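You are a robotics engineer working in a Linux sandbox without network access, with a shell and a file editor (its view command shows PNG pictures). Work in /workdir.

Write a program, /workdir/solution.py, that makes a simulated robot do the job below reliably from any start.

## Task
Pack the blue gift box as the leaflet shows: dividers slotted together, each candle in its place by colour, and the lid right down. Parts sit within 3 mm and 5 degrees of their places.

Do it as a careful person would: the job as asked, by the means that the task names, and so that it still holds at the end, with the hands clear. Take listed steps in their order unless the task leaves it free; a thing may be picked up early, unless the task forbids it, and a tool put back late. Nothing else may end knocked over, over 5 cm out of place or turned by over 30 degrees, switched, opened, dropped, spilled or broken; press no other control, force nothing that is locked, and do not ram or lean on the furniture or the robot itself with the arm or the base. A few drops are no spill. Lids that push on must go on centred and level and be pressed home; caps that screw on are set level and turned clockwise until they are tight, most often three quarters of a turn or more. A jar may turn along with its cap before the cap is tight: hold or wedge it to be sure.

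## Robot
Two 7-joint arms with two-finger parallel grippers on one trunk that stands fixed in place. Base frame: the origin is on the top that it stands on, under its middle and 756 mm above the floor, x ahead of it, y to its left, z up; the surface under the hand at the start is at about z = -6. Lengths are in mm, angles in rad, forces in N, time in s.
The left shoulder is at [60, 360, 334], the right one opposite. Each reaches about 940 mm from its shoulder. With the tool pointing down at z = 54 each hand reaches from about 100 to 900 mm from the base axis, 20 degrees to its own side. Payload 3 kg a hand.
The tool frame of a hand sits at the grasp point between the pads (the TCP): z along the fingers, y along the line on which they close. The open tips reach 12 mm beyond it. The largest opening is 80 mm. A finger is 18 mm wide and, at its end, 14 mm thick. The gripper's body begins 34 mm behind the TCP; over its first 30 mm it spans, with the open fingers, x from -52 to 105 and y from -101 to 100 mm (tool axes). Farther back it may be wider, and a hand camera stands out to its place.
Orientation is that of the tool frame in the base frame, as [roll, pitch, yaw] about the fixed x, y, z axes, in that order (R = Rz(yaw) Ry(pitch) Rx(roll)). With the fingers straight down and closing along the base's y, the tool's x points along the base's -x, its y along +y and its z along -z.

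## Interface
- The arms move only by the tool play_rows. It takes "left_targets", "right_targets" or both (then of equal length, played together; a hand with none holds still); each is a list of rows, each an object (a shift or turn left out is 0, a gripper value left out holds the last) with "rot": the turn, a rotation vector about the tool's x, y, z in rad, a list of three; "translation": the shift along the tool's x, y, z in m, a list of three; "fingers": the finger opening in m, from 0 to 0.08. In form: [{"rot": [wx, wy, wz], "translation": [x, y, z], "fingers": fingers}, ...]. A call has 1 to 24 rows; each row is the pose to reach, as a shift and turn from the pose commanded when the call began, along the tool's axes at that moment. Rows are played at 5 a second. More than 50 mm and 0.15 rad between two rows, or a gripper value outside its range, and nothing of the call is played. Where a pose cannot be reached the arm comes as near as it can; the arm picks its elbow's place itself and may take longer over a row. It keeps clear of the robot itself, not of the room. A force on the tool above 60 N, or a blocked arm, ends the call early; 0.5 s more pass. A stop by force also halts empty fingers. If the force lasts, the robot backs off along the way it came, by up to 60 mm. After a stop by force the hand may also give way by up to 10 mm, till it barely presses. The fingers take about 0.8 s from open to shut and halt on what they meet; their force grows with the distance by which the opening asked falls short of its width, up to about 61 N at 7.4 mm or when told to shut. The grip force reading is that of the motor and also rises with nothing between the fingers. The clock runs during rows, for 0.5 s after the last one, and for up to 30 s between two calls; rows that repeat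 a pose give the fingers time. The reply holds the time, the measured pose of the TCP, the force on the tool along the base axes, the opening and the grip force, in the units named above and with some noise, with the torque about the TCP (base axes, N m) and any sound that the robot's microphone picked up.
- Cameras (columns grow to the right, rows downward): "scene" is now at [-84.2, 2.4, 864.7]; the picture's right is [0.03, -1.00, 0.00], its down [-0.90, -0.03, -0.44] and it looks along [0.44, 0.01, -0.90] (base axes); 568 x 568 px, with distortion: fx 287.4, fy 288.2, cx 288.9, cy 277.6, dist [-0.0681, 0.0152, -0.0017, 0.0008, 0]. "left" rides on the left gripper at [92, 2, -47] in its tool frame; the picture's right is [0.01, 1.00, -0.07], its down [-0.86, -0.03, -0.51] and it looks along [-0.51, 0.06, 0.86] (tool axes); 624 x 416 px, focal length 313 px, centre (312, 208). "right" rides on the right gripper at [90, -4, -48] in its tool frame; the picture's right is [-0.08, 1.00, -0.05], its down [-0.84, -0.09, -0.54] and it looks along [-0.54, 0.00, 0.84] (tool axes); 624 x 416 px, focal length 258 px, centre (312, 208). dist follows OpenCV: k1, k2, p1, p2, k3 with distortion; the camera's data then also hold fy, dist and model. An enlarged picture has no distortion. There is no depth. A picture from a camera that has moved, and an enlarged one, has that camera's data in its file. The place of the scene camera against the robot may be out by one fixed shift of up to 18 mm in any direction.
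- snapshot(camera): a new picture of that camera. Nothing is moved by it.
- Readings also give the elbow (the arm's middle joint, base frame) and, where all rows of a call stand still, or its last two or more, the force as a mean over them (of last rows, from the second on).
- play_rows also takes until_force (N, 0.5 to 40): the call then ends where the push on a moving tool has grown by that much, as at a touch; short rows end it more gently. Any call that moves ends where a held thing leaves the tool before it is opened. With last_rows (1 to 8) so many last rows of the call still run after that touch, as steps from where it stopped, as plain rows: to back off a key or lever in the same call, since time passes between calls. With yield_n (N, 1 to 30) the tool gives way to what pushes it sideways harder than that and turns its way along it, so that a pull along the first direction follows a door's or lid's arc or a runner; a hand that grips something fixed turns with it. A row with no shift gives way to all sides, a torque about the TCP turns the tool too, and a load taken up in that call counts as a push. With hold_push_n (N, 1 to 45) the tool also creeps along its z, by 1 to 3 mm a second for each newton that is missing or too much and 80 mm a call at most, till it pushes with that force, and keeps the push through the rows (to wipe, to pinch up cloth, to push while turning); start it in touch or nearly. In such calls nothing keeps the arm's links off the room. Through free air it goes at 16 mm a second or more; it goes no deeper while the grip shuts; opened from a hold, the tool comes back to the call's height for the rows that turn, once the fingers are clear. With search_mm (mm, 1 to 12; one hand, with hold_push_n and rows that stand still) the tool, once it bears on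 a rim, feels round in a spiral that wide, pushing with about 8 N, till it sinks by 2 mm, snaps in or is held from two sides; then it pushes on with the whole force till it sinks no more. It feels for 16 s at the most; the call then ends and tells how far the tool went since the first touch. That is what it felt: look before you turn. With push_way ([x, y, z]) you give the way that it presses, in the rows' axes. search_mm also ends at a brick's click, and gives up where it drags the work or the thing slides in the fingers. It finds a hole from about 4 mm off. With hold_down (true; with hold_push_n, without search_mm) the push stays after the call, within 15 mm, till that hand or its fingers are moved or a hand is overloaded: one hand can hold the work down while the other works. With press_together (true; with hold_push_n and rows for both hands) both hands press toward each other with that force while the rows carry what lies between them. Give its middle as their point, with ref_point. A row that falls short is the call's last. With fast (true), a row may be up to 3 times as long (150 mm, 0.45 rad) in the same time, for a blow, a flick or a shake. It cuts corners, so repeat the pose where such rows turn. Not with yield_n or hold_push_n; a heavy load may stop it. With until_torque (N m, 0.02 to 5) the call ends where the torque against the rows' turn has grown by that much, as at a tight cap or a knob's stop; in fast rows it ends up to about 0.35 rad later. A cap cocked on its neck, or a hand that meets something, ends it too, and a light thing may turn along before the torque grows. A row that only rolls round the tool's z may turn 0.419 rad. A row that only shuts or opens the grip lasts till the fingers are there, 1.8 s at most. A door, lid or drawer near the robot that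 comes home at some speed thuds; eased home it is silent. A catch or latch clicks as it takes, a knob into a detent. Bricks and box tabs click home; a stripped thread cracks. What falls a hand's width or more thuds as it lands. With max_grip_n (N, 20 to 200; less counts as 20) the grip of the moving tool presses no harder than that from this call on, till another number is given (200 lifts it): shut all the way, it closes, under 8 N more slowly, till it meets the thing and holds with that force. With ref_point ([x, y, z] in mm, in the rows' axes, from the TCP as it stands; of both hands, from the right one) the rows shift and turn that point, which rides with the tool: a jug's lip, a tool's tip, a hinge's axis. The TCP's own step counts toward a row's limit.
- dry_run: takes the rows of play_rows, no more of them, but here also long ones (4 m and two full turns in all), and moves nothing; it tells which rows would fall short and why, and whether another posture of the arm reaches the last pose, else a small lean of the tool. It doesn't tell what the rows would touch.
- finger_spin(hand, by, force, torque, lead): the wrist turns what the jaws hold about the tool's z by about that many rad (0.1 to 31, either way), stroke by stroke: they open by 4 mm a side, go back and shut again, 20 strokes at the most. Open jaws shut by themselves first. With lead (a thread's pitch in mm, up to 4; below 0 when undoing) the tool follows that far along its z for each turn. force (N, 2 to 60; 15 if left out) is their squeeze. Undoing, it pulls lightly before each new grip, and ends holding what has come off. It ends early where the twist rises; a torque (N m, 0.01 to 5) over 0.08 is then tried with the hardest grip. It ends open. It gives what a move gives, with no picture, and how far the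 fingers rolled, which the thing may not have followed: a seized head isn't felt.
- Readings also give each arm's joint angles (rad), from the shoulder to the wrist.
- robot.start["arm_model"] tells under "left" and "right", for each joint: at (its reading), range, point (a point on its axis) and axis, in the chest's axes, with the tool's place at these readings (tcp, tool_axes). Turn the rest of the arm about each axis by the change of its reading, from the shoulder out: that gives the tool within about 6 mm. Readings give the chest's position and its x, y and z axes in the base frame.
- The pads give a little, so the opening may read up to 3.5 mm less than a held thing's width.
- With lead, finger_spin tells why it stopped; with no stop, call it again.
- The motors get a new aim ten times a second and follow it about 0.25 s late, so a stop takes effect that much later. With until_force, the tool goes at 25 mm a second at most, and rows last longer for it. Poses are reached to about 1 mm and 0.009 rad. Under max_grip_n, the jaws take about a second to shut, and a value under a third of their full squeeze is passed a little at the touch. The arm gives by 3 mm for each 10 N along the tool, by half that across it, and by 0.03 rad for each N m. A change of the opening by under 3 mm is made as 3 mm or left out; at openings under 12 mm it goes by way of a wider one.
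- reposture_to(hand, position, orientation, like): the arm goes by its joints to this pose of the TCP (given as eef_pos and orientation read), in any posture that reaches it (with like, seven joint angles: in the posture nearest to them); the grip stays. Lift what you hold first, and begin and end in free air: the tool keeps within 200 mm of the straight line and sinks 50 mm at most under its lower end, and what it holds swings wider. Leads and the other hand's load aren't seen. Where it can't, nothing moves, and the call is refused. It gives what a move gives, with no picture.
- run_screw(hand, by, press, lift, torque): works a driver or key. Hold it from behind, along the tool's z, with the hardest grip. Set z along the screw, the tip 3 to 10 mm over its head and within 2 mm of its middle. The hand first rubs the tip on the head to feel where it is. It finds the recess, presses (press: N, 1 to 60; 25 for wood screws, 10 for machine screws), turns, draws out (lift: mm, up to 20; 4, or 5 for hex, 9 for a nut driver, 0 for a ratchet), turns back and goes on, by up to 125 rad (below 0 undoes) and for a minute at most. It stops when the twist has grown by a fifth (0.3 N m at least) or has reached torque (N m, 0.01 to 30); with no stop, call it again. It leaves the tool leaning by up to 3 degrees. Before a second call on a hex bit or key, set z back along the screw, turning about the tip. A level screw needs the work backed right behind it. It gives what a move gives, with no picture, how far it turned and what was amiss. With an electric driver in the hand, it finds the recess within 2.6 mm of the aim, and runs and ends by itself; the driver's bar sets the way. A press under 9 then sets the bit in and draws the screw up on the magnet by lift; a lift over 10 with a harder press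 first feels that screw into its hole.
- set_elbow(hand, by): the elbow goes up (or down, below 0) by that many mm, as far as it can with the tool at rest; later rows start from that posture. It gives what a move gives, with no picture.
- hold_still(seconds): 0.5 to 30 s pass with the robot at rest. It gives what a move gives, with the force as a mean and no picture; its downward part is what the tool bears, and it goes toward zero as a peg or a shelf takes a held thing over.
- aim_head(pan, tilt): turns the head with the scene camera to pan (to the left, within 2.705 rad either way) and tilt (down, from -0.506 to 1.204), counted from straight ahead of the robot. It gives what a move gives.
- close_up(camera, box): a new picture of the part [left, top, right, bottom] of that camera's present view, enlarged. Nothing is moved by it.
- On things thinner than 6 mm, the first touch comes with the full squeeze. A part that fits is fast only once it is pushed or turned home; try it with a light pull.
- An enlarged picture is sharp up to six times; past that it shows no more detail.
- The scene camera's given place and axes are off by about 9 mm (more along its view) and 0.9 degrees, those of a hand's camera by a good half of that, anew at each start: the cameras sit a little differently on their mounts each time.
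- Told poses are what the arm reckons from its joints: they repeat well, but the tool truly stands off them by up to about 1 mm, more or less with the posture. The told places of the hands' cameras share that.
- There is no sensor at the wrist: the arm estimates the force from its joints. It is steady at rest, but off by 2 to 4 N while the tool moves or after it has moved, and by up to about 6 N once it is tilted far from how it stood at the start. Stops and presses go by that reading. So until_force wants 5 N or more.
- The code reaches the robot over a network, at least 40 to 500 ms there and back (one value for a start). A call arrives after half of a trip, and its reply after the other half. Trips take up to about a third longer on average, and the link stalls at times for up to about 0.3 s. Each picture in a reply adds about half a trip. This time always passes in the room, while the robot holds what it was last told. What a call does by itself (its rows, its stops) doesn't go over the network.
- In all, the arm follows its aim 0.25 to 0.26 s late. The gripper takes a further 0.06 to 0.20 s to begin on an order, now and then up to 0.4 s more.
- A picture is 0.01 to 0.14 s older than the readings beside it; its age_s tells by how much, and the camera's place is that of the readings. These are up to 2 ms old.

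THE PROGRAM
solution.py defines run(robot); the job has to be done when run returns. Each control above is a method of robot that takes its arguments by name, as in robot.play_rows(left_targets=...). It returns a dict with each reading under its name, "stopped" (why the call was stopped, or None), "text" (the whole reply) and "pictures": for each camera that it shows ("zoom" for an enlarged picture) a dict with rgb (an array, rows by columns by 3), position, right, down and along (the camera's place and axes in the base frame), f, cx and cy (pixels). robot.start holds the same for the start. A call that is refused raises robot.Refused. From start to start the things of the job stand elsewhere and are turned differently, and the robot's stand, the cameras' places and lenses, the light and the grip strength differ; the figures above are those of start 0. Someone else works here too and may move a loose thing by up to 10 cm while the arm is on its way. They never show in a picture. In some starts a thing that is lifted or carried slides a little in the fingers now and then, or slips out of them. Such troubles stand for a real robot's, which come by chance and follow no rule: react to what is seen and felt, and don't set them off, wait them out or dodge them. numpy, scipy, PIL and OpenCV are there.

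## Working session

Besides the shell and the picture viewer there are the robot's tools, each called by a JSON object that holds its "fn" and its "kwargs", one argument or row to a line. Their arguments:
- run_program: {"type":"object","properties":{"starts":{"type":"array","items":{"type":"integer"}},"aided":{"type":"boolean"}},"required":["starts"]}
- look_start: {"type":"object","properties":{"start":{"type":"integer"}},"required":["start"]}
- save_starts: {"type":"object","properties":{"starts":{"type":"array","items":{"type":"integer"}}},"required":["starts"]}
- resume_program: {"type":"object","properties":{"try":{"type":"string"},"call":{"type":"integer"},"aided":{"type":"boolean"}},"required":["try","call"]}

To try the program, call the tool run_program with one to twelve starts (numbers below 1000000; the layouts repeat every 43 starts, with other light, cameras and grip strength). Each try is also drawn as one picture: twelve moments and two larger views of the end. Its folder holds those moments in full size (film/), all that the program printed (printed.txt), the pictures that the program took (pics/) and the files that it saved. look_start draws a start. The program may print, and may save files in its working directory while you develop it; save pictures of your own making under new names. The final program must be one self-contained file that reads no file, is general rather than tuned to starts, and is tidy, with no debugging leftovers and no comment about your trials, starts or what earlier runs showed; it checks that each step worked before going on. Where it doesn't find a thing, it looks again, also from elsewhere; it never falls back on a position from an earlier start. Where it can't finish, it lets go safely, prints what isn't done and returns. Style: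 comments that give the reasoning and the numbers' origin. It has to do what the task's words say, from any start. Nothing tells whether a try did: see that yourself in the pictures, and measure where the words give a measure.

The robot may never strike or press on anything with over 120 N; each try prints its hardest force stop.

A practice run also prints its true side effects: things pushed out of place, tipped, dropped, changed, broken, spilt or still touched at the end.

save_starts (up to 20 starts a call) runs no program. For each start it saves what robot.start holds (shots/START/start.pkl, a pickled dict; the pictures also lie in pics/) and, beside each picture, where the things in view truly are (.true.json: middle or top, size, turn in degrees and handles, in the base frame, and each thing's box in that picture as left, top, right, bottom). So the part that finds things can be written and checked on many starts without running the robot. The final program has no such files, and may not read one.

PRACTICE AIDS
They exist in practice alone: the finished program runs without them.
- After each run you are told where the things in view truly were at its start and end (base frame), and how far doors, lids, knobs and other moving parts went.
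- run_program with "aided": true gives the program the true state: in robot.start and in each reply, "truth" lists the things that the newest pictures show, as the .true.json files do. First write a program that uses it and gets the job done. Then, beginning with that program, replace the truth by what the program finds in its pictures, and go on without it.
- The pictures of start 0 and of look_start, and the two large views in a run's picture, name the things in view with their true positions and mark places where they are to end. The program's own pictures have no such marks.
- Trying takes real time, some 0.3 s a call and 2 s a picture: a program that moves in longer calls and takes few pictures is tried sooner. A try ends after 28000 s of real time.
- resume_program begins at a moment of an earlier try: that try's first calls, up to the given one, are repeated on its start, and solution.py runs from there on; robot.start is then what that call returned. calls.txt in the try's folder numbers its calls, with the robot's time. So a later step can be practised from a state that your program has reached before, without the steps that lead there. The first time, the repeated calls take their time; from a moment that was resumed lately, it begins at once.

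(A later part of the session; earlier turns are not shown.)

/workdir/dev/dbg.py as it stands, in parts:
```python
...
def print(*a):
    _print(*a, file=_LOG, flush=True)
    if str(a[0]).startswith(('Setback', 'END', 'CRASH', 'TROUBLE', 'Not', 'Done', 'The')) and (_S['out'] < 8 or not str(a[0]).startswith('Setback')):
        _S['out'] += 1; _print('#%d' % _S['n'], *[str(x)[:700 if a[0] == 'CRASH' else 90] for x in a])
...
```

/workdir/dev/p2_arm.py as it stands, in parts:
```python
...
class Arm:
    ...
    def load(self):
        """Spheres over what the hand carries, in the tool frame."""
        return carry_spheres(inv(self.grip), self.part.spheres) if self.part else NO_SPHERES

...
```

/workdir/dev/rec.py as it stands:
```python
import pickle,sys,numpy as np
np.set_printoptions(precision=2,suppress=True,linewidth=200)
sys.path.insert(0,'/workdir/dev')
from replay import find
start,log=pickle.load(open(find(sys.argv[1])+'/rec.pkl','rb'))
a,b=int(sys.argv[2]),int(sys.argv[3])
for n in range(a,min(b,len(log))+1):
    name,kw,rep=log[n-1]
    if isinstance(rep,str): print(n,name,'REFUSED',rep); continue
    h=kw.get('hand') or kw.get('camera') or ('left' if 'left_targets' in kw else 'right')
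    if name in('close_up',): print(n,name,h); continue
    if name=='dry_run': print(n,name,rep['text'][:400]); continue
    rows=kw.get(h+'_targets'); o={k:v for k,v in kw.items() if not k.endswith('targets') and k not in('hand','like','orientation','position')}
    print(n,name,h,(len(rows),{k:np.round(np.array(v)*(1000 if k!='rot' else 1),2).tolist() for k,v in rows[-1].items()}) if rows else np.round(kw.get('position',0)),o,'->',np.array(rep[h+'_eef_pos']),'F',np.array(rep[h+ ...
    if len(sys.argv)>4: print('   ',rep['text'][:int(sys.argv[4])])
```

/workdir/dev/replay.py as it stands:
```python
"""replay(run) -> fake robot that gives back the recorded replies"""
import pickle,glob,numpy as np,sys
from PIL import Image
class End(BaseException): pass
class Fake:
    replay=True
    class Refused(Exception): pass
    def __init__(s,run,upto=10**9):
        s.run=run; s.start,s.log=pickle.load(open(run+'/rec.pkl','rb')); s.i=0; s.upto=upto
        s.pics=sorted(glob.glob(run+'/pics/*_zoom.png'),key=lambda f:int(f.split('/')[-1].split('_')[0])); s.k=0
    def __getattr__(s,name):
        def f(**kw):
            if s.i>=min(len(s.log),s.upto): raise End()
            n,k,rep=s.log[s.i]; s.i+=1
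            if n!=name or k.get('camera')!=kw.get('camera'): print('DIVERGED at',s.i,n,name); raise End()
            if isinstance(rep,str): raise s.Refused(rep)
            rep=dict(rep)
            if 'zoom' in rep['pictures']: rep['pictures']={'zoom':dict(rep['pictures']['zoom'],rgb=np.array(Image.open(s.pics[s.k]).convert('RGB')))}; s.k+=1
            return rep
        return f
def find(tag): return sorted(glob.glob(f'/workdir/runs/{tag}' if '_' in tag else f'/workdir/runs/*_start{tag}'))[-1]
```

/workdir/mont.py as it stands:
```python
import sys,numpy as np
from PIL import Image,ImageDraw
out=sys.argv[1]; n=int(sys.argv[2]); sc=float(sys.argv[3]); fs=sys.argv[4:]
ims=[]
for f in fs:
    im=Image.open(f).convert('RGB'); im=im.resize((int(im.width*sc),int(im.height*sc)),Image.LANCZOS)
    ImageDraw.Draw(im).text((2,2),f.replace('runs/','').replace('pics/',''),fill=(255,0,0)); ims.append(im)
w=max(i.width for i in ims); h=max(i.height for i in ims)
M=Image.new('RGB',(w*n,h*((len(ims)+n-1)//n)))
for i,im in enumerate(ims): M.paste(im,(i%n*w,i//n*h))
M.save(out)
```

{"fn": "run_program", "kwargs": {
  "starts": [4,5,6,7,8,9,10,11,13,15,16,17],
  "aided": true
}}

```text
start 4: the program ran to its end; ended at 588 s after 374 calls; force stops 0; side effects: none; picture: runs/019_start4/film.png
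truly, at the start (base frame, mm): gift box middle [319.0, 87.0, 13.0], turned -74.0 degrees; long divider middle [261.0, 342.0, 24.0], turned 87.0 degrees; short divider middle [304.0, 340.0, 24.0], turned 87.0 degrees; short divider middle [346.0, 338.0, 24.0], turned 87.0 degrees; purple votive middle [201.0, -212.0, 34.0], turned 131.0 degrees; cream votive middle [452.0, 404.0, 34.0], turned -40.0 degrees; yellow votive middle [455.0, 322.0, 34.0], turned -173.0 degrees; yellow votive middle [210.0, -128.0, 34.0], turned 71.0 degrees; cream votive middle [199.0, -285.0, 34.0], turned 145.0 degrees; purple votive middle [304.0, 232.0, 34.0], turned 89.0 degrees; gift box lid middle [372.0, -245.0, 38.0], turned 15.0 degrees; gift box leaflet middle [590.0, -313.0, 128.0], turned -94.0 degrees; yellow t-shirt middle [613.0, 105.0, 41.0], its own corners (two of the hem, then the upper outer ends) [[517.0, 151.0, -3.0], [548.0, 131.0, -3.0], [514.0, 69.0, 26.0], [516.0, 83.0, -1.0]], the middle of its top edge [670.0, 80.0, 74.0], 12% lying open; lid board middle [327.0, -223.0, 1.0], turned -95.0 degrees; divider board middle [342.0, 338.0, 6.0], turned -93.0 degrees
truly, at the end (base frame, mm): gift box middle [321.0, 86.0, 13.0], turned -74.0 degrees; cream votive middle [342.0, 92.0, 26.0], turned -89.0 degrees; yellow votive middle [311.0, 35.0, 26.0], turned 129.0 degrees; gift box lid middle [320.0, 86.0, 48.0], turned -74.0 degrees; divider board middle [341.0, 338.0, 6.0], turned -93.0 degrees; gift box leaflet middle [590.0, -313.0, 128.0], turned -94.0 degrees; lid board middle [327.0, -223.0, 1.0], turned -95.0 degrees
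#75 Setback: the left arm was stopped: out of reach.
#374 END calls 374 sim 588 s cpu 101 s

start 5: the simulator could not run this start; take another

start 6: the program ran to its end; ended at 635 s after 300 calls; force stops 0; side effects: none; picture: runs/019_start6/film.png
truly, at the start (base frame, mm): gift box middle [301.0, 19.0, 11.0], turned -149.0 degrees; long divider middle [252.0, 358.0, 22.0], turned 95.0 degrees; short divider middle [294.0, 361.0, 22.0], turned 95.0 degrees; short divider middle [336.0, 364.0, 22.0], turned 95.0 degrees; cream votive middle [266.0, -240.0, 33.0], turned 82.0 degrees; purple votive middle [372.0, 405.0, 31.0], turned 82.0 degrees; yellow votive middle [458.0, 359.0, 31.0], turned 46.0 degrees; yellow votive middle [142.0, -241.0, 13.0], turned -89.0 degrees; purple votive middle [286.0, 191.0, 13.0], turned -175.0 degrees; cream votive middle [219.0, -327.0, 33.0], turned 0.0 degrees; gift box lid middle [372.0, -280.0, 36.0], turned 1.0 degrees; gift box leaflet middle [602.0, -307.0, 127.0], turned -89.0 degrees; yellow t-shirt middle [600.0, 94.0, 40.0], its own corners (two of the hem, then the upper outer ends) [[502.0, 135.0, -4.0], [533.0, 117.0, -4.0], [503.0, 53.0, 25.0], [504.0, 67.0, -2.0]], the middle of its top edge [658.0, 73.0, 73.0], 12% lying open; divider board middle [331.0, 364.0, 5.0], turned -85.0 degrees; lid board middle [342.0, -294.0, 0.0], turned -87.0 degrees
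truly, at the end (base frame, mm): gift box middle [301.0, 20.0, 11.0], turned -148.0 degrees; long divider middle [301.0, 20.0, 12.0], turned 32.0 degrees; short divider middle [282.0, 7.0, 12.0], turned -58.0 degrees; short divider middle [320.0, 32.0, 12.0], turned 121.0 degrees; cream votive middle [273.0, -24.0, 24.0], turned 87.0 degrees; purple votive middle [288.0, 38.0, 24.0], turned 40.0 degrees; yellow votive middle [352.0, 24.0, 24.0], turned 3.0 degrees; yellow votive middle [142.0, -241.0, 13.0], turned -89.0 degrees; purple votive middle [446.0, -48.0, 21.0], turned -158.0 degrees; cream votive middle [328.0, 63.0, 24.0], turned -58.0 degrees; gift box lid middle [372.0, -280.0, 36.0], turned 1.0 degrees; lid board middle [342.0, -294.0, 0.0], turned -87.0 degrees; divider board middle [331.0, 364.0, 5.0], turned -85.0 degrees; gift box leaflet middle [602.0, -307.0, 127.0], turned -89.0 degrees
#262 Setback: the purple candle isn't where it was.
#266 Setback: the yellow candle's wick doesn't show.
#268 Setback: the yellow candle's wick doesn't show.
#270 Setback: the yellow candle's wick doesn't show.
#300 END calls 300 sim 635 s cpu 111 s

start 7: the program ran to its end; ended at 781 s after 445 calls; force stops 1, the hardest at 60 N; side effects: pressed on rack with the arm or base; picture: runs/019_start7/film.png
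truly, at the start (base frame, mm): gift box middle [230.0, -54.0, 10.0], turned -122.0 degrees; long divider middle [210.0, 240.0, 22.0], turned 97.0 degrees; short divider middle [254.0, 246.0, 22.0], turned 97.0 degrees; short divider middle [298.0, 251.0, 22.0], turned 97.0 degrees; cream votive middle [417.0, 362.0, 32.0], turned 116.0 degrees; purple votive middle [146.0, -216.0, 21.0], turned -137.0 degrees; yellow votive middle [391.0, 142.0, 32.0], turned -117.0 degrees; yellow votive middle [194.0, -309.0, 32.0], turned -152.0 degrees; purple votive middle [343.0, 341.0, 32.0], turned 12.0 degrees; cream votive middle [224.0, -226.0, 32.0], turned 8.0 degrees; gift box lid middle [386.0, -336.0, 36.0], turned 136.0 degrees; yellow t-shirt middle [577.0, 41.0, 38.0], its own corners (two of the hem, then the upper outer ends) [[477.0, 77.0, -6.0], [509.0, 61.0, -6.0], [482.0, -4.0, 23.0], [483.0, 10.0, -4.0]], the middle of its top edge [637.0, 22.0, 71.0], 12% lying open; divider board middle [294.0, 251.0, 4.0], turned -83.0 degrees; gift box leaflet middle [597.0, -360.0, 125.0], turned -87.0 degrees
truly, at the end (base frame, mm): gift box middle [229.0, -54.0, 10.0], turned -122.0 degrees; gift box lid middle [229.0, -53.0, 47.0], turned -122.0 degrees; lid board middle [329.0, -314.0, -2.0], turned -87.0 degrees; gift box leaflet middle [597.0, -360.0, 125.0], turned -87.0 degrees; divider board middle [294.0, 251.0, 4.0], turned -83.0 degrees
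#60 Setback: the left arm was stopped: stopped (left hand): the arm was blocked (forearm on so
#84 Setback: the long divider caught on an edge.
#156 Setback: the short divider caught on an edge.
#269 Setback: the cream candle isn't where it was.
#277 Setback: the right arm was stopped: stopped in row 4 (right hand): the force on the tool p
#289 Setback: the fingers met something on the way to the yellow candle.
#327 Setback: there is no room for that grip on the yellow candle.
#445 END calls 445 sim 781 s cpu 119 s

start 8: the program ran to its end; ended at 55 s after 10 calls; force stops 0; side effects: none; picture: runs/019_start8/film.png
truly, at the start (base frame, mm): gift box middle [283.0, 141.0, 17.0], turned 3.0 degrees; short divider middle [291.0, 442.0, 28.0], turned 89.0 degrees; short divider middle [332.0, 441.0, 28.0], turned 89.0 degrees; cream votive middle [511.0, 464.0, 19.0], turned 87.0 degrees; purple votive middle [314.0, 542.0, 37.0], turned 156.0 degrees; yellow votive middle [169.0, -40.0, 38.0], turned -177.0 degrees; yellow votive middle [158.0, -104.0, 38.0], turned 2.0 degrees; purple votive middle [410.0, 545.0, 37.0], turned 79.0 degrees; cream votive middle [113.0, -225.0, 38.0], turned 130.0 degrees; gift box lid middle [315.0, -148.0, 41.0], turned -151.0 degrees; divider board middle [328.0, 441.0, 11.0], turned -91.0 degrees; yellow t-shirt middle [560.0, 174.0, 46.0], its own corners (two of the hem, then the upper outer ends) [[467.0, 224.0, 2.0], [496.0, 203.0, 1.0], [460.0, 143.0, 30.0], [463.0, 156.0, 4.0]], the middle of its top edge [617.0, 147.0, 79.0], 12% lying open; gift box leaflet middle [526.0, -232.0, 133.0], turned -96.0 degrees
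truly, at the end (base frame, mm): gift box middle [283.0, 141.0, 17.0], turned 3.0 degrees; short divider middle [332.0, 441.0, 28.0], turned 89.0 degrees; cream votive middle [511.0, 464.0, 19.0], turned 87.0 degrees; purple votive middle [314.0, 542.0, 37.0], turned 156.0 degrees; yellow votive middle [169.0, -40.0, 38.0], turned -177.0 degrees; yellow votive middle [158.0, -104.0, 38.0], turned 2.0 degrees; purple votive middle [410.0, 545.0, 37.0], turned 79.0 degrees; cream votive middle [113.0, -225.0, 38.0], turned 130.0 degrees; gift box lid middle [315.0, -148.0, 41.0], turned -151.0 degrees; divider board middle [328.0, 441.0, 11.0], turned -91.0 degrees; yellow t-shirt middle [560.0, 174.0, 46.0], its own corners (two of the hem, then the upper outer ends) [[467.0, 224.0, 2.0], [496.0, 203.0, 1.0], [460.0, 143.0, 30.0], [463.0, 156.0, 4.0]], the middle of its top edge [617.0, 147.0, 79.0], 12% lying open; gift box leaflet middle [526.0, -232.0, 133.0], turned -96.0 degrees; lid board middle [263.0, -169.0, 5.0], turned -101.0 degrees
#5 Setback: the right arm can't get out of the way.
#6 Setback: the right arm can't get out of the way.
#7 Setback: the right arm can't get out of the way.
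#8 Setback: the right arm can't get out of the way.
#9 Setback: the right arm can't get out of the way.
#10 TROUBLE the right arm can't get out of the way
#10 END calls 10 sim 54 s cpu 99 s

start 9: the program ran to its end; ended at 52 s after 10 calls; force stops 0; side effects: none; picture: runs/019_start9/film.png
truly, at the start (base frame, mm): gift box middle [411.0, 175.0, 13.0], turned 153.0 degrees; long divider middle [256.0, 425.0, 24.0], turned 89.0 degrees; short divider middle [298.0, 424.0, 24.0], turned 89.0 degrees; short divider middle [340.0, 423.0, 24.0], turned 89.0 degrees; purple votive middle [283.0, -97.0, 34.0], turned 16.0 degrees; cream votive middle [492.0, 456.0, 23.0], turned 92.0 degrees; yellow votive middle [398.0, 514.0, 33.0], turned 83.0 degrees; yellow votive middle [158.0, -67.0, 23.0], turned -101.0 degrees; cream votive middle [197.0, -254.0, 34.0], turned 78.0 degrees; purple votive middle [402.0, 419.0, 33.0], turned 4.0 degrees; gift box lid middle [395.0, -153.0, 38.0], turned 119.0 degrees; gift box leaflet middle [588.0, -212.0, 129.0], turned -92.0 degrees; lid board middle [330.0, -169.0, 2.0], turned -93.0 degrees; yellow t-shirt middle [613.0, 159.0, 42.0], its own corners (two of the hem, then the upper outer ends) [[517.0, 206.0, -2.0], [548.0, 186.0, -3.0], [514.0, 124.0, 26.0], [516.0, 138.0, 0.0]], the middle of its top edge [670.0, 135.0, 75.0], 12% lying open; divider board middle [335.0, 423.0, 7.0], turned -91.0 degrees
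truly, at the end (base frame, mm): gift box middle [411.0, 175.0, 13.0], turned 153.0 degrees; short divider middle [298.0, 424.0, 24.0], turned 89.0 degrees; short divider middle [340.0, 423.0, 24.0], turned 89.0 degrees; purple votive middle [283.0, -97.0, 34.0], turned 16.0 degrees; cream votive middle [492.0, 456.0, 23.0], turned 92.0 degrees; yellow votive middle [398.0, 514.0, 33.0], turned 83.0 degrees; yellow votive middle [158.0, -67.0, 23.0], turned -101.0 degrees; cream votive middle [197.0, -254.0, 34.0], turned 78.0 degrees; purple votive middle [402.0, 419.0, 33.0], turned 4.0 degrees; gift box lid middle [395.0, -153.0, 38.0], turned 119.0 degrees; divider board middle [335.0, 423.0, 7.0], turned -91.0 degrees; gift box leaflet middle [588.0, -212.0, 129.0], turned -92.0 degrees; lid board middle [330.0, -169.0, 2.0], turned -93.0 degrees; yellow t-shirt middle [613.0, 159.0, 42.0], its own corners (two of the hem, then the upper outer ends) [[517.0, 206.0, -2.0], [548.0, 186.0, -3.0], [514.0, 124.0, 26.0], [516.0, 138.0, 0.0]], the middle of its top edge [670.0, 135.0, 75.0], 12% lying open
#5 Setback: the right arm can't get out of the way.
#6 Setback: the right arm can't get out of the way.
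#7 Setback: the right arm can't get out of the way.
#8 Setback: the right arm can't get out of the way.
#9 Setback: the right arm can't get out of the way.
#10 TROUBLE the right arm can't get out of the way
#10 END calls 10 sim 52 s cpu 110 s

start 10: the simulator could not run this start; take another

start 11: the program ran to its end; ended at 589 s after 351 calls; force stops 0; side effects: none; picture: runs/019_start11/film.png
truly, at the start (base frame, mm): gift box middle [430.0, -74.0, 16.0], turned -50.0 degrees; long divider middle [269.0, 215.0, 28.0], turned 94.0 degrees; short divider middle [313.0, 217.0, 28.0], turned 94.0 degrees; short divider middle [357.0, 220.0, 28.0], turned 94.0 degrees; cream votive middle [483.0, 335.0, 37.0], turned -15.0 degrees; purple votive middle [438.0, 225.0, 38.0], turned 109.0 degrees; yellow votive middle [301.0, -457.0, 37.0], turned 16.0 degrees; yellow votive middle [282.0, -299.0, 37.0], turned -90.0 degrees; purple votive middle [365.0, 116.0, 38.0], turned -170.0 degrees; cream votive middle [274.0, -238.0, 37.0], turned 115.0 degrees; gift box lid middle [465.0, -336.0, 41.0], turned -114.0 degrees; gift box leaflet middle [673.0, -368.0, 131.0], turned -84.0 degrees; lid board middle [409.0, -345.0, 3.0], turned -85.0 degrees; yellow t-shirt middle [634.0, 31.0, 44.0], its own corners (two of the hem, then the upper outer ends) [[532.0, 63.0, 0.0], [565.0, 48.0, 0.0], [541.0, -18.0, 29.0], [541.0, -5.0, 2.0]], the middle of its top edge [694.0, 15.0, 77.0], 12% lying open; divider board middle [352.0, 220.0, 9.0], turned -86.0 degrees
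truly, at the end (base frame, mm): gift box middle [431.0, -74.0, 16.0], turned -50.0 degrees; cream votive middle [481.0, -95.0, 30.0], turned -66.0 degrees; purple votive middle [413.0, -90.0, 30.0], turned 58.0 degrees; gift box lid middle [431.0, -73.0, 52.0], turned -50.0 degrees; lid board middle [409.0, -345.0, 3.0], turned -85.0 degrees; divider board middle [352.0, 220.0, 9.0], turned -86.0 degrees
#351 END calls 351 sim 589 s cpu 109 s

start 13: the program ran to its end; ended at 634 s after 389 calls; force stops 0; side effects: gift votive is still touched; picture: runs/019_start13/film.png
truly, at the start (base frame, mm): gift box middle [343.0, 52.0, 12.0], turned 155.0 degrees; long divider middle [298.0, 288.0, 24.0], turned 81.0 degrees; short divider middle [341.0, 281.0, 24.0], turned 81.0 degrees; short divider middle [385.0, 275.0, 24.0], turned 81.0 degrees; cream votive middle [243.0, -270.0, 34.0], turned -45.0 degrees; purple votive middle [202.0, -343.0, 34.0], turned 164.0 degrees; yellow votive middle [515.0, 359.0, 34.0], turned -25.0 degrees; yellow votive middle [241.0, -404.0, 34.0], turned -114.0 degrees; purple votive middle [415.0, 146.0, 34.0], turned 22.0 degrees; cream votive middle [336.0, 176.0, 34.0], turned -123.0 degrees; gift box lid middle [366.0, -279.0, 38.0], turned -88.0 degrees; yellow t-shirt middle [630.0, 14.0, 41.0], its own corners (two of the hem, then the upper outer ends) [[534.0, 60.0, -4.0], [565.0, 41.0, -4.0], [531.0, -22.0, 25.0], [534.0, -8.0, -1.0]], the middle of its top edge [688.0, -10.0, 73.0], 12% lying open; gift box leaflet middle [589.0, -364.0, 127.0], turned -94.0 degrees; divider board middle [380.0, 276.0, 6.0], turned -99.0 degrees; lid board middle [326.0, -301.0, 0.0], turned -90.0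 degrees
truly, at the end (base frame, mm): gift box middle [345.0, 52.0, 12.0], turned 155.0 degrees; long divider middle [346.0, 52.0, 13.0], turned -25.0 degrees; short divider middle [324.0, 62.0, 13.0], turned 65.0 degrees; short divider middle [367.0, 42.0, 13.0], turned 65.0 degrees; cream votive middle [292.0, 51.0, 26.0], turned -85.0 degrees; purple votive middle [325.0, 527.0, 314.0], turned -127.0 degrees; yellow votive middle [379.0, 10.0, 26.0], turned -94.0 degrees; yellow votive middle [313.0, 94.0, 26.0], turned -35.0 degrees; purple votive middle [334.0, 32.0, 26.0], turned 42.0 degrees; cream votive middle [398.0, 52.0, 26.0], turned -163.0 degrees; gift box lid middle [323.0, -250.0, 38.0], turned -88.0 degrees; lid board middle [326.0, -301.0, 0.0], turned -90.0 degrees; gift box leaflet middle [589.0, -364.0, 127.0], turned -94.0 degrees; divider board middle [380.0, 276.0, 6.0], turned -98.0 degrees
#236 Setback: there is no room for that grip on the cream candle.
#328 Setback: the purple candle caught on an edge.
#340 Setback: the purple candle caught on an edge.
#352 Setback: the purple candle caught on an edge.
#368 Setback: the purple candle caught on an edge.
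#384 Setback: the purple candle caught on an edge.
#389 END calls 389 sim 634 s cpu 109 s

start 15: the program ran to its end; ended at 668 s after 376 calls; force stops 0; side effects: none; picture: runs/019_start15/film.png
truly, at the start (base frame, mm): gift box middle [384.0, 10.0, 10.0], turned 75.0 degrees; long divider middle [296.0, 309.0, 21.0], turned 84.0 degrees; short divider middle [338.0, 305.0, 21.0], turned 84.0 degrees; short divider middle [379.0, 301.0, 21.0], turned 84.0 degrees; cream votive middle [279.0, -322.0, 30.0], turned 81.0 degrees; purple votive middle [440.0, 386.0, 30.0], turned 32.0 degrees; yellow votive middle [476.0, 317.0, 30.0], turned 162.0 degrees; yellow votive middle [247.0, -198.0, 30.0], turned 80.0 degrees; purple votive middle [502.0, 399.0, 30.0], turned 89.0 degrees; cream votive middle [208.0, -358.0, 30.0], turned -66.0 degrees; gift box lid middle [399.0, -344.0, 34.0], turned -95.0 degrees; divider board middle [375.0, 302.0, 4.0], turned -96.0 degrees; gift box leaflet middle [606.0, -366.0, 126.0], turned -91.0 degrees; yellow t-shirt middle [613.0, 47.0, 39.0], its own corners (two of the hem, then the upper outer ends) [[515.0, 89.0, -5.0], [546.0, 71.0, -5.0], [515.0, 7.0, 24.0], [517.0, 21.0, -3.0]], the middle of its top edge [671.0, 25.0, 72.0], 12% lying open; lid board middle [334.0, -298.0, -2.0], turned -89.0 degrees
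truly, at the end (base frame, mm): gift box middle [385.0, 11.0, 10.0], turned 75.0 degrees; short divider middle [379.0, -11.0, 11.0], turned -15.0 degrees; purple votive middle [362.0, 17.0, 23.0], turned -28.0 degrees; yellow votive middle [351.0, -28.0, 23.0], turned 117.0 degrees; purple votive middle [406.0, 5.0, 23.0], turned 14.0 degrees; gift box lid middle [385.0, 11.0, 44.0], turned -105.0 degrees; divider board middle [375.0, 302.0, 4.0], turned -96.0 degrees; lid board middle [334.0, -298.0, -2.0], turned -89.0 degrees; gift box leaflet middle [606.0, -366.0, 126.0], turned -91.0 degrees
#376 END calls 376 sim 668 s cpu 94 s

start 16: the program ran to its end; ended at 76 s after 46 calls; force stops 0; side effects: none; picture: runs/019_start16/film.png
truly, at the start (base frame, mm): gift box middle [373.0, 95.0, 16.0], turned -6.0 degrees; long divider middle [290.0, 352.0, 28.0], turned 101.0 degrees; short divider middle [331.0, 360.0, 28.0], turned 101.0 degrees; short divider middle [373.0, 368.0, 28.0], turned 101.0 degrees; purple votive middle [172.0, -256.0, 38.0], turned 35.0 degrees; cream votive middle [422.0, 357.0, 37.0], turned -110.0 degrees; yellow votive middle [480.0, 467.0, 37.0], turned 30.0 degrees; yellow votive middle [178.0, -193.0, 38.0], turned 162.0 degrees; cream votive middle [146.0, -56.0, 27.0], turned 58.0 degrees; purple votive middle [407.0, 466.0, 37.0], turned -120.0 degrees; gift box lid middle [374.0, -152.0, 41.0], turned 81.0 degrees; gift box leaflet middle [566.0, -253.0, 132.0], turned -99.0 degrees; yellow t-shirt middle [612.0, 119.0, 45.0], its own corners (two of the hem, then the upper outer ends) [[519.0, 171.0, 1.0], [548.0, 150.0, 1.0], [511.0, 90.0, 30.0], [514.0, 103.0, 3.0]], the middle of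 its top edge [668.0, 92.0, 78.0], 12% lying open; divider board middle [368.0, 367.0, 10.0], turned -79.0 degrees; lid board middle [300.0, -149.0, 5.0], turned -95.0 degrees
truly, at the end (base frame, mm): gift box middle [373.0, 95.0, 16.0], turned -6.0 degrees; long divider middle [290.0, 352.0, 28.0], turned 101.0 degrees; short divider middle [331.0, 360.0, 28.0], turned 101.0 degrees; short divider middle [373.0, 368.0, 28.0], turned 101.0 degrees; purple votive middle [172.0, -256.0, 38.0], turned 35.0 degrees; cream votive middle [422.0, 357.0, 37.0], turned -110.0 degrees; yellow votive middle [480.0, 467.0, 37.0], turned 30.0 degrees; yellow votive middle [178.0, -193.0, 38.0], turned 162.0 degrees; cream votive middle [146.0, -56.0, 27.0], turned 58.0 degrees; purple votive middle [407.0, 466.0, 37.0], turned -120.0 degrees; gift box lid middle [374.0, -152.0, 41.0], turned 81.0 degrees; divider board middle [368.0, 367.0, 10.0], turned -79.0 degrees; gift box leaflet middle [566.0, -253.0, 132.0], turned -99.0 degrees; lid board middle [300.0, -149.0, 5.0], turned -95.0 degrees
#16 Setback: the left camera didn't see enough of the box.
#24 Setback: the left camera didn't see enough of the box.
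#30 Setback: the left camera didn't see enough of the box.
#36 Setback: the left camera didn't see enough of the box.
#42 Setback: the left camera didn't see enough of the box.
#46 END calls 46 sim 76 s cpu 9 s

start 17: the program ran to its end; ended at 752 s after 388 calls; force stops 0; side effects: none; picture: runs/019_start17/film.png
truly, at the start (base frame, mm): gift box middle [402.0, 42.0, 14.0], turned -47.0 degrees; long divider middle [297.0, 312.0, 26.0], turned 86.0 degrees; short divider middle [341.0, 309.0, 26.0], turned 86.0 degrees; short divider middle [385.0, 306.0, 26.0], turned 86.0 degrees; cream votive middle [323.0, 196.0, 35.0], turned 123.0 degrees; purple votive middle [225.0, -186.0, 36.0], turned -39.0 degrees; yellow votive middle [473.0, 297.0, 35.0], turned -151.0 degrees; yellow votive middle [274.0, -178.0, 36.0], turned -164.0 degrees; purple votive middle [468.0, 206.0, 35.0], turned -31.0 degrees; cream votive middle [208.0, -368.0, 36.0], turned -90.0 degrees; gift box lid middle [357.0, -296.0, 39.0], turned 163.0 degrees; yellow t-shirt middle [609.0, 39.0, 42.0], its own corners (two of the hem, then the upper outer ends) [[513.0, 85.0, -2.0], [544.0, 66.0, -2.0], [510.0, 4.0, 27.0], [512.0, 18.0, 0.0]], the middle of its top edge [666.0, 15.0, 75.0], 12% lying open; gift box leaflet middle [595.0, -352.0, 129.0], turned -92.0 degrees; divider board middle [380.0, 306.0, 7.0], turned -94.0 degrees
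truly, at the end (base frame, mm): gift box middle [405.0, 39.0, 14.0], turned -48.0 degrees; short divider middle [390.0, 56.0, 15.0], turned 41.0 degrees; short divider middle [422.0, 21.0, 15.0], turned 42.0 degrees; yellow votive middle [420.0, -12.0, 27.0], turned 177.0 degrees; purple votive middle [423.0, 55.0, 27.0], turned -47.0 degrees; gift box lid middle [406.0, 39.0, 50.0], turned 132.0 degrees; divider board middle [379.0, 306.0, 7.0], turned -94.0 degrees; lid board middle [323.0, -293.0, 2.0], turned -95.0 degrees; gift box leaflet middle [595.0, -352.0, 129.0], turned -92.0 degrees
#260 Setback: the purple candle isn't where it was.
#266 Setback: there is no room for that grip on the cream candle.
#346 Setback: the lid isn't in the fingers.
#352 Setback: the lid isn't where it was.
#388 END calls 388 sim 752 s cpu 118 s
```

```bash
cd /workdir; for s in 4 5 6 7 8 9 10 11 13 15 16 17; do [ -d runs/019_start$s ] && cp solution.py runs/019_start$s/sol.py; done; ls runs | grep 019 | tr '\n' ' '; df -h . | tail -1; du -sh runs; grep -v "search" runs/019_start7/log.txt | cut -c1-250 | sed -n 1,45p
```

```text
019_start10 019_start11 019_start13 019_start15 019_start16 019_start17 019_start4 019_start5 019_start6 019_start7 019_start8 019_start9 /dev/vda        252G  3.1G   79G   4% /
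1.7G	runs
#29 t55 calibrate left -> [ 3.   1.1  4.4  0.2 -0.5  0.2] scene [14.1  0.7  4.  -0.   0.3 -0.9] scale 1.0249 box [229.5 -54.   -7.3   0.    0.   57.7]
#46 t96 calibrate right -> [ 0.3 -3.4 -1.7 -0.8  0.7  0.3] scene [16.3  0.3 10.5 -0.   0.2 -1.1] scale 1.0174 box [229.9 -54.7  -6.1   0.    0.   58. ]
#54 t104 read_leaflet scene -> (yellow,purple,cream,cream,purple,yellow)
#55 t104 find_board  -> 1
#57 t104 move  -> long divider@[210. 237.  23.] right d0.0 take 1.2(0 deg) put 1.8(0 deg) w2
#60 reposture_to STOP stopped (left hand): the arm was blocked (forearm on something outside); the commanded pose is now the measure []
Setback: the left arm was stopped: stopped (left hand): the arm was blocked (forearm on something outside); the commanded pose is now the measured one.
#60 t124 move  -> long divider@[210. 237.  23.] right d0.0 take 1.4(0 deg) put 1.8(0 deg) w2
#66 t138 sight right long divider@[210. 237.  23.] True -> 2.53 ERR[ 0.3 -0.4  1. ] tilt 0
#69 t141 sight right long divider@[210. 240.  23.] False -> 0.74 ERR[0.6 0.3 1. ] tilt 0
#78 t155 measure_held  -> long divider box [229.8 -54.7  -6.4   0.    0.   57.9] grip [-0.1 -0.1 27.8  0.1  0.8  0. ] sup (0.86,0.81,0.89,None) gap 1.7 left ERR[ 0.  -0.5  1.3] tilt 0
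#81 t158 measure_held  -> long divider box [230.2 -55.1  -6.6   0.    0.   57.9] grip [ 0.4  0.5 27.9  0.   1.7  0. ] sup (0.83,0.79,0.94,None) gap 1.7 left ERR[ 0.5 -0.5  1.7] tilt 1
#84 t165 lower  -> 28.6 F[0.5 0.2 3.1]
Setback: the long divider caught on an edge.
#90 t178 measure_held  -> long divider box [229.9 -54.8  -6.3   0.    0.   57.9] grip [-0.6  0.3 29.3  0.2 -0.2  0. ] sup (0.85,0.91,0.98,0.89) gap 1.7 left ERR[-0.1  0.1  0.3] tilt 2
#93 t180 measure_held  -> long divider box [229.7 -54.7  -6.6   0.    0.   58. ] grip [-0.9  0.6 30.1  0.2 -0.3  0. ] sup (0.85,0.90,0.98,0.94) gap 1.7 left ERR[-0.2  0.4 -0.6] tilt 0
#97 t191 lower  -> -0.8 F[ 0.1 -2.2  6.2]
miss [ 0.1 -0.7  0.8  0.6  0.  -0. ]
#102 t197 inspect  ->  ERR[ 0.4 -1.1  1.4] tilt 0 sup (0.69,0.91)
#102 t197 move  -> short divider@[298. 252.  23.] left d1.9 take 3.2(11 deg) put 1.2(11 deg) w2
#106 t211 sight left short divider@[298. 252.  23.] True -> 0.34 ERR[-0.9  0.7  1.1] tilt 0
#109 t214 sight left short divider@[298. 252.  23.] False -> 0.77 ERR[-0.6  1.4  1. ] tilt 0
#118 t227 measure_held  -> short divider box [229.1 -54.3  -6.1   0.    0.   57.8] grip [ 19.6   0.2  34.1  -0.1 -11.1   0. ] sup (0.94,0.81,0.69,0.79) gap 1.8 right ERR[-0.5 -0.3  0.7] tilt 0
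#121 t230 measure_held  -> short divider box [229.1 -54.1  -6.3   0.    0.   57.8] grip [ 19.6   0.3  34.6  -0.  -10.5   0. ] sup (0.86,0.82,0.84,0.36) gap 1.8 right ERR[-0.4  0.2  0.1] tilt 1
#127 t247 lower  -> -0.4 F[ 0.8 -0.1  2. ]
miss [-1.   0.8  1.5  0.5  0.1  0.4]
#132 t253 inspect  ->  ERR[-0.4 -0.4  2.4] tilt 0 sup (0.94,0.61)
#132 t253 move  -> short divider@[255. 247.  23.] left d2.7 take 2.8(23 deg) put 0.9(23 deg) w2
#136 t262 sight left short divider@[255. 247.  23.] True -> 1.15 ERR[ 0.1 -0.1  1. ] tilt 0
#139 t265 sight left short divider@[254. 246.  23.] False -> 0.18 ERR[0.1 0.  1. ] tilt 0
#148 t280 measure_held  -> short divider box [228.7 -54.   -6.2   0.    0.   57.8] grip [ 14.9   0.8  36.9  -0.6 -22.8  -0.1] sup (0.84,0.81,0.91,0.71) gap 2.0 right ERR[-0.3  0.3  0.5] tilt 0
#151 t284 measure_held  -> short divider box [228.8 -54.1  -6.1   0.    0.   57.8] grip [ 14.1   1.   37.4  -0.9 -23.9   0.2] sup (0.84,0.83,0.78,0.63) gap 2.0 right ERR[-0.5  0.7  0.1] tilt 0
#156 t295 lower  -> 10.6 F[-0.7  0.8  3.4]
Setback: the short divider caught on an edge.
#162 t302 measure_held  -> short divider box [228.3 -54.   -6.1   0.    0.   57.9] grip [ 14.8   1.2  36.9  -1.  -22.9   0.2] sup (0.86,0.84,0.82,0.80) gap 2.0 right ERR[-0.1  0.6  0.5] tilt 1
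#165 t306 measure_held  -> short divider box [228.2 -54.2  -6.2   0.    0.   57.9] grip [ 13.8   1.2  37.3  -1.1 -23.8   0.1] sup (0.85,0.84,0.79,0.61) gap 2.0 right ERR[-0.4  0.3  0.1] tilt 0
#169 t316 lower  -> -0.0 F[-2.4  3.4 12.7]
miss [ 0.5 -0.8  0.8  0.   0.1  0.3]
#174 t322 inspect  ->  ERR[-0.5  0.9  1.9] tilt 0 sup (0.72,0.54)
#174 t322 move  -> cream candle@[415. 358.  28.] left d0.0 take 1.5(0 deg) put 1.6(0 deg) w40
#178 t333 sight left cream candle@[415. 358.  28.] True -> 4.30 ERR[-1.5 -0.2  0.4] tilt 0
#181 t336 sight left cream candle@[416. 362.  28.] False -> 0.88 ERR[-2.1 -0.8  0.4] tilt 0
#190 t351 measure_held  -> cream candle box [228.8 -54.5  -6.1   0.    0.   58.1] grip [-1.6 -0.1 48.6 -0.  -0.2 -0. ] sup (0.75,0.88,0.64,0.78) gap 39.3 right ERR[-0.1  0.2 -0.2] tilt 0
#193 t354 measure_held  -> cream candle box [228.5 -54.8  -6.4   0.    0.   58.1] grip [-1.7 -0.4 48.6  0.  -0.1 -0. ] sup (0.73,0.86,0.62,0.82) gap 39.3 right ERR[-0.3 -0.1 -0.9] tilt 0
#197 t364 lower  -> -0.7 F[0.8 1.4 5.6]
```

```bash
cd /workdir && for s in 5 10; do ls runs/019_start$s | grep -v jpg | tr '\n' ' '; tail -3 runs/019_start$s/log.txt | cut -c1-200; done; grep -v "search\|measure_held\|^miss\|inspect" runs/019_start7/log.txt | cut -c1-220 | sed -n 26,70p; python3 dev/rec.py 019_start7 57 62 | cut -c1-250;  python3 dev/rec.py 019_start7 270 290 | cut -c1-250
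```

```text
log.txt pics printed.txt sol.py solution.py Setback: the left camera didn't see enough of the box.
#48 t80 calibrate left !! the left camera didn't see enough of the box
Setback: the left camera didn't see enough of the box.
log.txt pics printed.txt sol.py solution.py #12 t16 search  -> box@[304.  44.  11.] 0.79; rack@[301. 302.  10.] 0.98; lid@[ 372. -301.   16.] 0.83; leaflet@[ 583. -324.  152.] 0.99; long divider@[ 0.  0. 15.] 0.00; short divider@[ 0.  0. 15.] 0
#181 t336 sight left cream candle@[416. 362.  28.] False -> 0.88 ERR[-2.1 -0.8  0.4] tilt 0
#197 t364 lower  -> -0.7 F[0.8 1.4 5.6]
#202 t370 move  -> yellow candle@[389. 144.  28.] left d0.0 take 0.8(0 deg) put 1.5(0 deg) w40
#206 t378 sight left yellow candle@[389. 144.  28.] True -> 1.66 ERR[-0.7  1.1  0.3] tilt 0
#209 t381 sight left yellow candle@[390. 143.  28.] False -> 0.51 ERR[-0.3  1.4  0.3] tilt 0
#227 t410 lower  -> -0.8 F[-1.1  1.7  4.5]
#232 t416 move  -> purple candle@[342. 342.  28.] left d0.8 take 2.2(11 deg) put 1.9(11 deg) w40
#236 t424 sight left purple candle@[342. 342.  28.] True -> 1.30 ERR[-1.4  0.1  0.3] tilt 0
#239 t427 sight left purple candle@[342. 341.  28.] False -> 0.91 ERR[-2.   0.8  0.4] tilt 0
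#257 t466 lower  -> -1.0 F[-2.3  0.5  4.8]
#262 t472 move  -> cream candle@[ 224. -225.   28.] left d0.0 take 0.3(0 deg) put 1.9(0 deg) w40
#266 t480 sight left cream candle@[ 224. -225.   28.] True -> 0.77 ERR[0.6 0.8 0.3] tilt 0
#269 t482 sight left cream candle@[ 225. -225.   28.] False -> inf ERR[-55.4  34.8   0.3] tilt 0
Setback: the cream candle isn't where it was.
#269 t482 move  -> yellow candle@[ 194. -307.   28.] right d4.0 take 1.7(57 deg) put 7.7(57 deg) w40
#275 t498 sight right yellow candle@[ 194. -307.   28.] True -> 1.93 ERR[0.  0.6 0.3] tilt 0
#277 play_rows STOP stopped in row 4 (right hand): the force on the tool passed its limit at 60 N (the readings are from after the []
Setback: the right arm was stopped: stopped in row 4 (right hand): the force on the tool passed its limit at 60 N (the readings are from after the stop); the commanded pose is now the measured one.
#279 t505 move  -> yellow candle@[ 194. -308.   28.] right d4.0 take 1.7(57 deg) put 7.3(57 deg) w40
#283 t510 sight right yellow candle@[ 194. -308.   28.] True -> 0.07 ERR[0.  0.6 0.3] tilt 0
#286 t513 sight right yellow candle@[ 194. -308.   28.] False -> 0.72 ERR[-0.6  0.8  0.3] tilt 0
Setback: the fingers met something on the way to the yellow candle.
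#291 t521 move  -> purple candle@[ 147. -218.   18.] left d0.0 take 1.4(0 deg) put 2.0(0 deg) w40
#297 t532 sight left purple candle@[ 147. -218.   18.] True -> 2.58 ERR[-0.1  0.6  0.5] tilt 0
#300 t536 sight left purple candle@[ 146. -215.   18.] False -> 1.05 ERR[0.9 1.  0.6] tilt 0
#318 t565 lower  -> -0.6 F[-0.2  1.6  6.6]
#323 t571 move  -> yellow candle@[ 193. -306.   28.] NONE
#324 t571 find_clearings  -> ([ 124.  -156.    -6.1])
#324 t571 move  -> yellow candle@[ 193. -306.   28.] right d1.6 take 1.8(50 deg) put 2.2(50 deg) w40
#327 t579 sight right yellow candle@[ 193. -306.   28.] True -> 3.42 ERR[0.3 0.3 0.3] tilt 0
Setback: there is no room for that grip on the yellow candle.
#327 t579 move  -> cream candle@[ 276. -264.   28.] left d0.0 take 0.4(0 deg) put 1.8(0 deg) w40
#331 t590 sight left cream candle@[ 276. -264.   28.] True -> 1.61 ERR[ 0.6 -0.3  0.3] tilt 0
#334 t593 sight left cream candle@[ 278. -263.   28.] False -> 0.31 ERR[ 0.3 -0.3  0.3] tilt 0
#350 t620 lower  -> -1.0 F[-0.6  1.1  5.5]
#355 t626 move  -> yellow candle@[ 194. -308.   28.] NONE
#356 t626 find_clearings  -> ([ 124.  -156.    -6.1])
#356 t626 move  -> yellow candle@[ 194. -308.   28.] right d1.6 take 2.0(50 deg) put 2.3(50 deg) w40
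#359 t634 sight right yellow candle@[ 194. -308.   28.] True -> 0.71 ERR[0.  0.5 0.3] tilt 0
#362 t637 sight right yellow candle@[ 194. -309.   28.] False -> 0.61 ERR[-0.5  0.6  0.3] tilt 0
#374 t661 lower  -> -0.6 F[ 0.3 -0.5  1.8]
#377 t666 set_down R(right 1.8 o46) -> None
#377 t666 move  -> yellow candle@[ 124. -156.   18.] left d0.0 take 1.8(0 deg) put 2.7(0 deg) w40
#382 t679 sight left yellow candle@[ 124. -156.   18.] True -> 1.19 ERR[-0.1 -0.7  0.6] tilt 0
#385 t682 sight left yellow candle@[ 125. -157.   18.] False -> 1.48 ERR[ 0.5 -1.4  0.6] tilt 0
57 close_up scene
58 reposture_to left [420.   8. 186.] {} -> [420.3   7.7 187.1] F [0.6 0.  1.9] gap 80.0 q [ 0.52  0.23  0.13  2.16  0.43  1.09 -2.42] None
59 play_rows right (2, {'fingers': 18.0}) {} -> [ 319.9 -470.3  329.7] F [-1.2  0.6  1.6] gap 18.3 q [-0.48 -0.89  0.07  2.83  0.06  1.21 -2.65] None
60 reposture_to left [320. 520. 330.] {} -> [423.1 367.9 362.6] F [ 1.3 -0.3  0.8] gap 80.0 q [ 0.41 -0.57 -0.37  2.49 -0.21  1.31 -2.24] stopped (left hand): the arm was blocked (forearm on something outside); the commanded pos
61 reposture_to left [436.  13. 242.] {} -> [436.3  14.  241.8] F [0.9 1.1 1.2] gap 80.0 q [ 0.11  0.13  0.56  2.16  0.26  1.08 -2.28] None
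62 play_rows right (2, {'fingers': 18.0}) {} -> [ 320.1 -470.3  330.6] F [-1.2 -2.   2.7] gap 18.3 q [-0.48 -0.89  0.07  2.82  0.06  1.21 -2.65] None
270 reposture_to left [206.  66.  93.] {} -> [206.6  66.   92.8] F [-0.1  0.5  0.6] gap 56.0 q [ 0.92  0.06  0.13  2.71  0.23  0.74 -0.97] None
271 reposture_to left [222. -15. 117.] {} -> [222.5 -15.8 117.1] F [-0.7  2.4 -0.4] gap 56.0 q [ 0.76  0.15  0.27  2.52  0.53  0.81 -1.42] None
272 reposture_to left [405. 177. 230.] {} -> [405.1 177.7 229.9] F [-2.5  0.6  1.2] gap 56.0 q [ 0.39 -0.22 -0.08  2.61  0.56  1.   -2.25] None
273 play_rows right (2, {'fingers': 55.68}) {} -> [ 429.6 -118.2  249.8] F [-0.4 -2.1  0.4] gap 56.0 q [ 0.26 -0.07  0.22  2.35  0.3   1.13 -2.49] None
274 reposture_to right [ 248. -275.   92.] {} -> [ 248.4 -274.3   91.9] F [ 1.3  1.3 -0.4] gap 56.0 q [ 0.48  0.22 -0.01  2.65 -0.05  1.28 -0.02] None
275 close_up right
276 dry_run every row is in reach
277 play_rows right (4, {'translation': [0.31, -1.81, 35.5], 'rot': [0.0, 0.0, -0.0]}) {} -> [ 225.2 -290.4   73.9] F [0.4 1.7 2.3] gap 56.0 q [ 0.47  0.23 -0.02  2.72 -0.06  1.18 -0.02] stopped in row 4 (right hand): the force on the tool passed its
278 play_rows right (2, {'fingers': 68.0}) {} -> [ 225.3 -290.3   73.9] F [0.4 1.8 2.3] gap 68.0 q [ 0.47  0.23 -0.02  2.72 -0.06  1.18 -0.02] None
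279 play_rows right (8, {'translation': [0.0, 0.0, -75.0], 'rot': [0.0, 0.0, 0.0]}) {} -> [ 279.8 -259.   115.2] F [ 0.5  0.4 -0.4] gap 68.0 q [ 0.47  0.21 -0.01  2.55 -0.05  1.38 -0.02] None
280 reposture_to left [406.  72. 243.] {} -> [406.7  71.7 242.9] F [ 0.1  2.9 -0.6] gap 56.0 q [ 0.65 -0.1  -0.07  2.42  0.39  0.98 -2.16] None
281 play_rows right (2, {'fingers': 55.68}) {} -> [ 279.7 -258.8  115. ] F [ 0.4 -0.7  0. ] gap 56.0 q [ 0.47  0.21 -0.01  2.54 -0.05  1.38 -0.02] None
282 reposture_to right [ 239. -264.   92.] {} -> [ 238.7 -263.9   91.9] F [ 1.4 -0.5  1.8] gap 56.0 q [ 0.55  0.21  0.06  2.67 -0.16  1.27 -0.04] None
283 close_up right
284 dry_run every row is in reach
285 play_rows right (4, {'translation': [-0.03, 0.05, 34.96], 'rot': [0.0, 0.0, -0.0]}) {} -> [ 219.  -283.5   73.7] F [2.3 1.6 1.3] gap 56.0 q [ 0.54  0.22  0.05  2.75 -0.18  1.17 -0.02] None
286 close_up right
287 dry_run every row is in reach
288 play_rows right (2, {'translation': [0.18, 0.62, 15.29], 'rot': [0.0, -0.0, -0.0]}) {} -> [ 214.4 -287.3   70.8] F [ 7.2  7.4 25.5] gap 56.0 q [ 0.54  0.18  0.05  2.8  -0.2   1.1  -0.01] None
289 play_rows right (7, {'translation': [0.0, -0.0, 25.0], 'rot': [0.0, 0.0, 0.0]}) {'until_force': 9} -> [ 212.  -289.6   69.4] F [1.5 1.1 1.6] gap 56.0 q [ 0.54  0.18  0.05  2.81 -0.2   1.08 -0.01] stopped in row 3 (right hand): the force on the to
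290 play_rows right (2, {'fingers': 68.0}) {} -> [ 212.2 -289.4   69.7] F [-0.1 -1.   2.2] gap 68.0 q [ 0.54  0.18  0.05  2.81 -0.2   1.09 -0.02] None
```

```bash
cd /workdir && ls runs/019_start7/film; python3 mont.py m.png 3 0.8 runs/019_start7/film/0[0-4]*.png runs/019_start7/o286.jpg
```

```text
00_0s.png
01_31s.png
02_72s.png
03_102s.png
04_154s.png
05_195s.png
06_268s.png
07_333s.png
08_458s.png
09_565s.png
10_734s.png
11_781s.png
```

View /workdir/m.png

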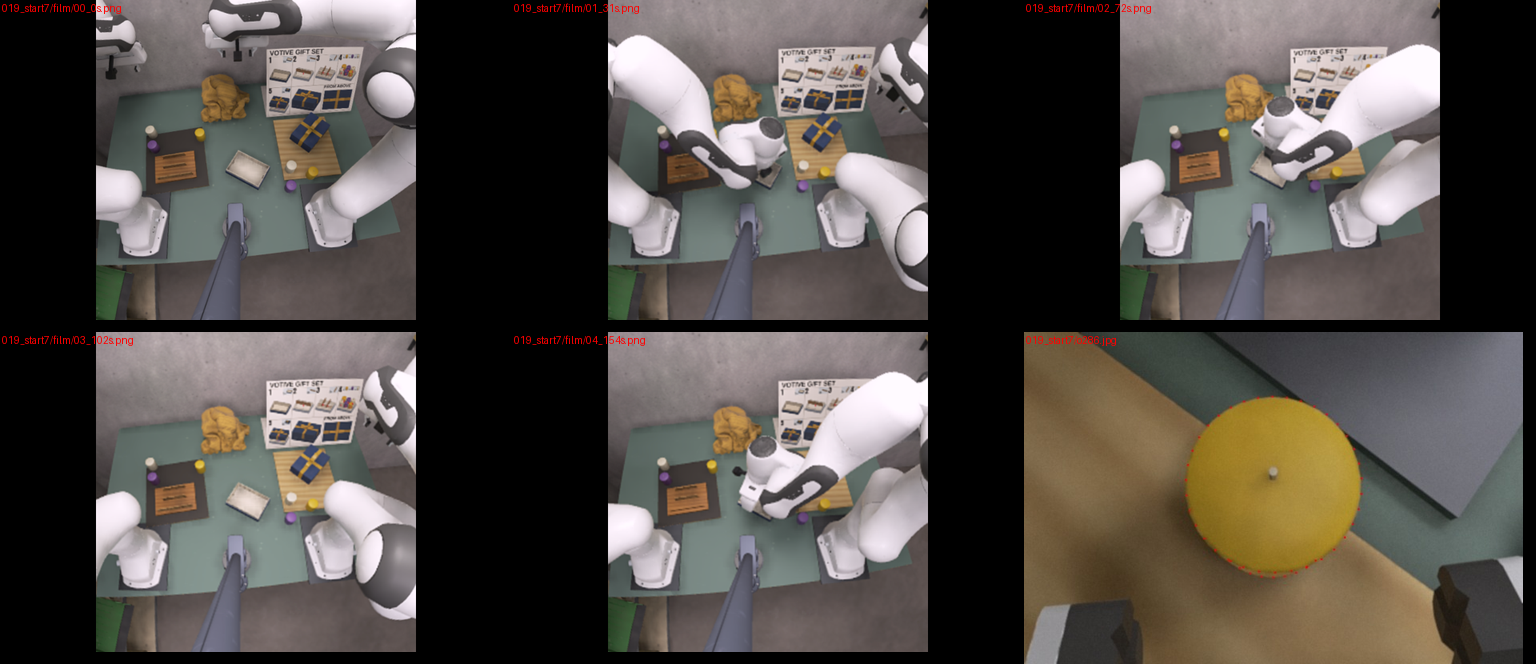

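```bash
cd /workdir && python3 - <<'E'
import pickle
s,log=pickle.load(open('runs/019_start7/rec.pkl','rb'))
for n in (58,60): print(log[n-1][2]['left_elbow'])
import numpy as np
E=np.array([r['left_elbow'] for _,_,r in log if isinstance(r,dict) and 'left_elbow' in r]); print(E[np.argsort(E[:,0])][::8][:10])
E
cat > solution.py <<'E'
import pickle, numpy as np
def run(robot):
    out=[]
    for pan,tilt in ((1.57,0.5),(2.3,0.3),(2.3,0.9),(2.7,0.5),(-1.57,0.5),(-2.5,0.5),(0,0.2)):
        robot.aim_head(pan=pan,tilt=tilt)
        r=robot.snapshot(camera='scene'); out.append(r['pictures']['scene'])
        print([ (t['name'],t.get('centre'),t.get('size'),t.get('yaw')) for t in r.get('truth',[]) if not any(k in t['name'] for k in ('votive','divider','gift','board','shirt'))])
    pickle.dump(out,open('p.pkl','wb'))
E
```

```text
[185.8, 276.1, 623.0]
[-25.9, 430.0, 640.9]
[[-147.   417.8  579.9]
 [-147.   417.8  579.9]
 [-124.   297.   595.9]
 [ -99.1  299.   613.1]
 [ -98.   294.8  613.1]
 [ -95.9  295.9  614. ]
 [ -25.9  430.   640.9]
 [  72.1  362.   660. ]
 [  89.   297.   652.9]
 [  98.9  384.1  657. ]]
```

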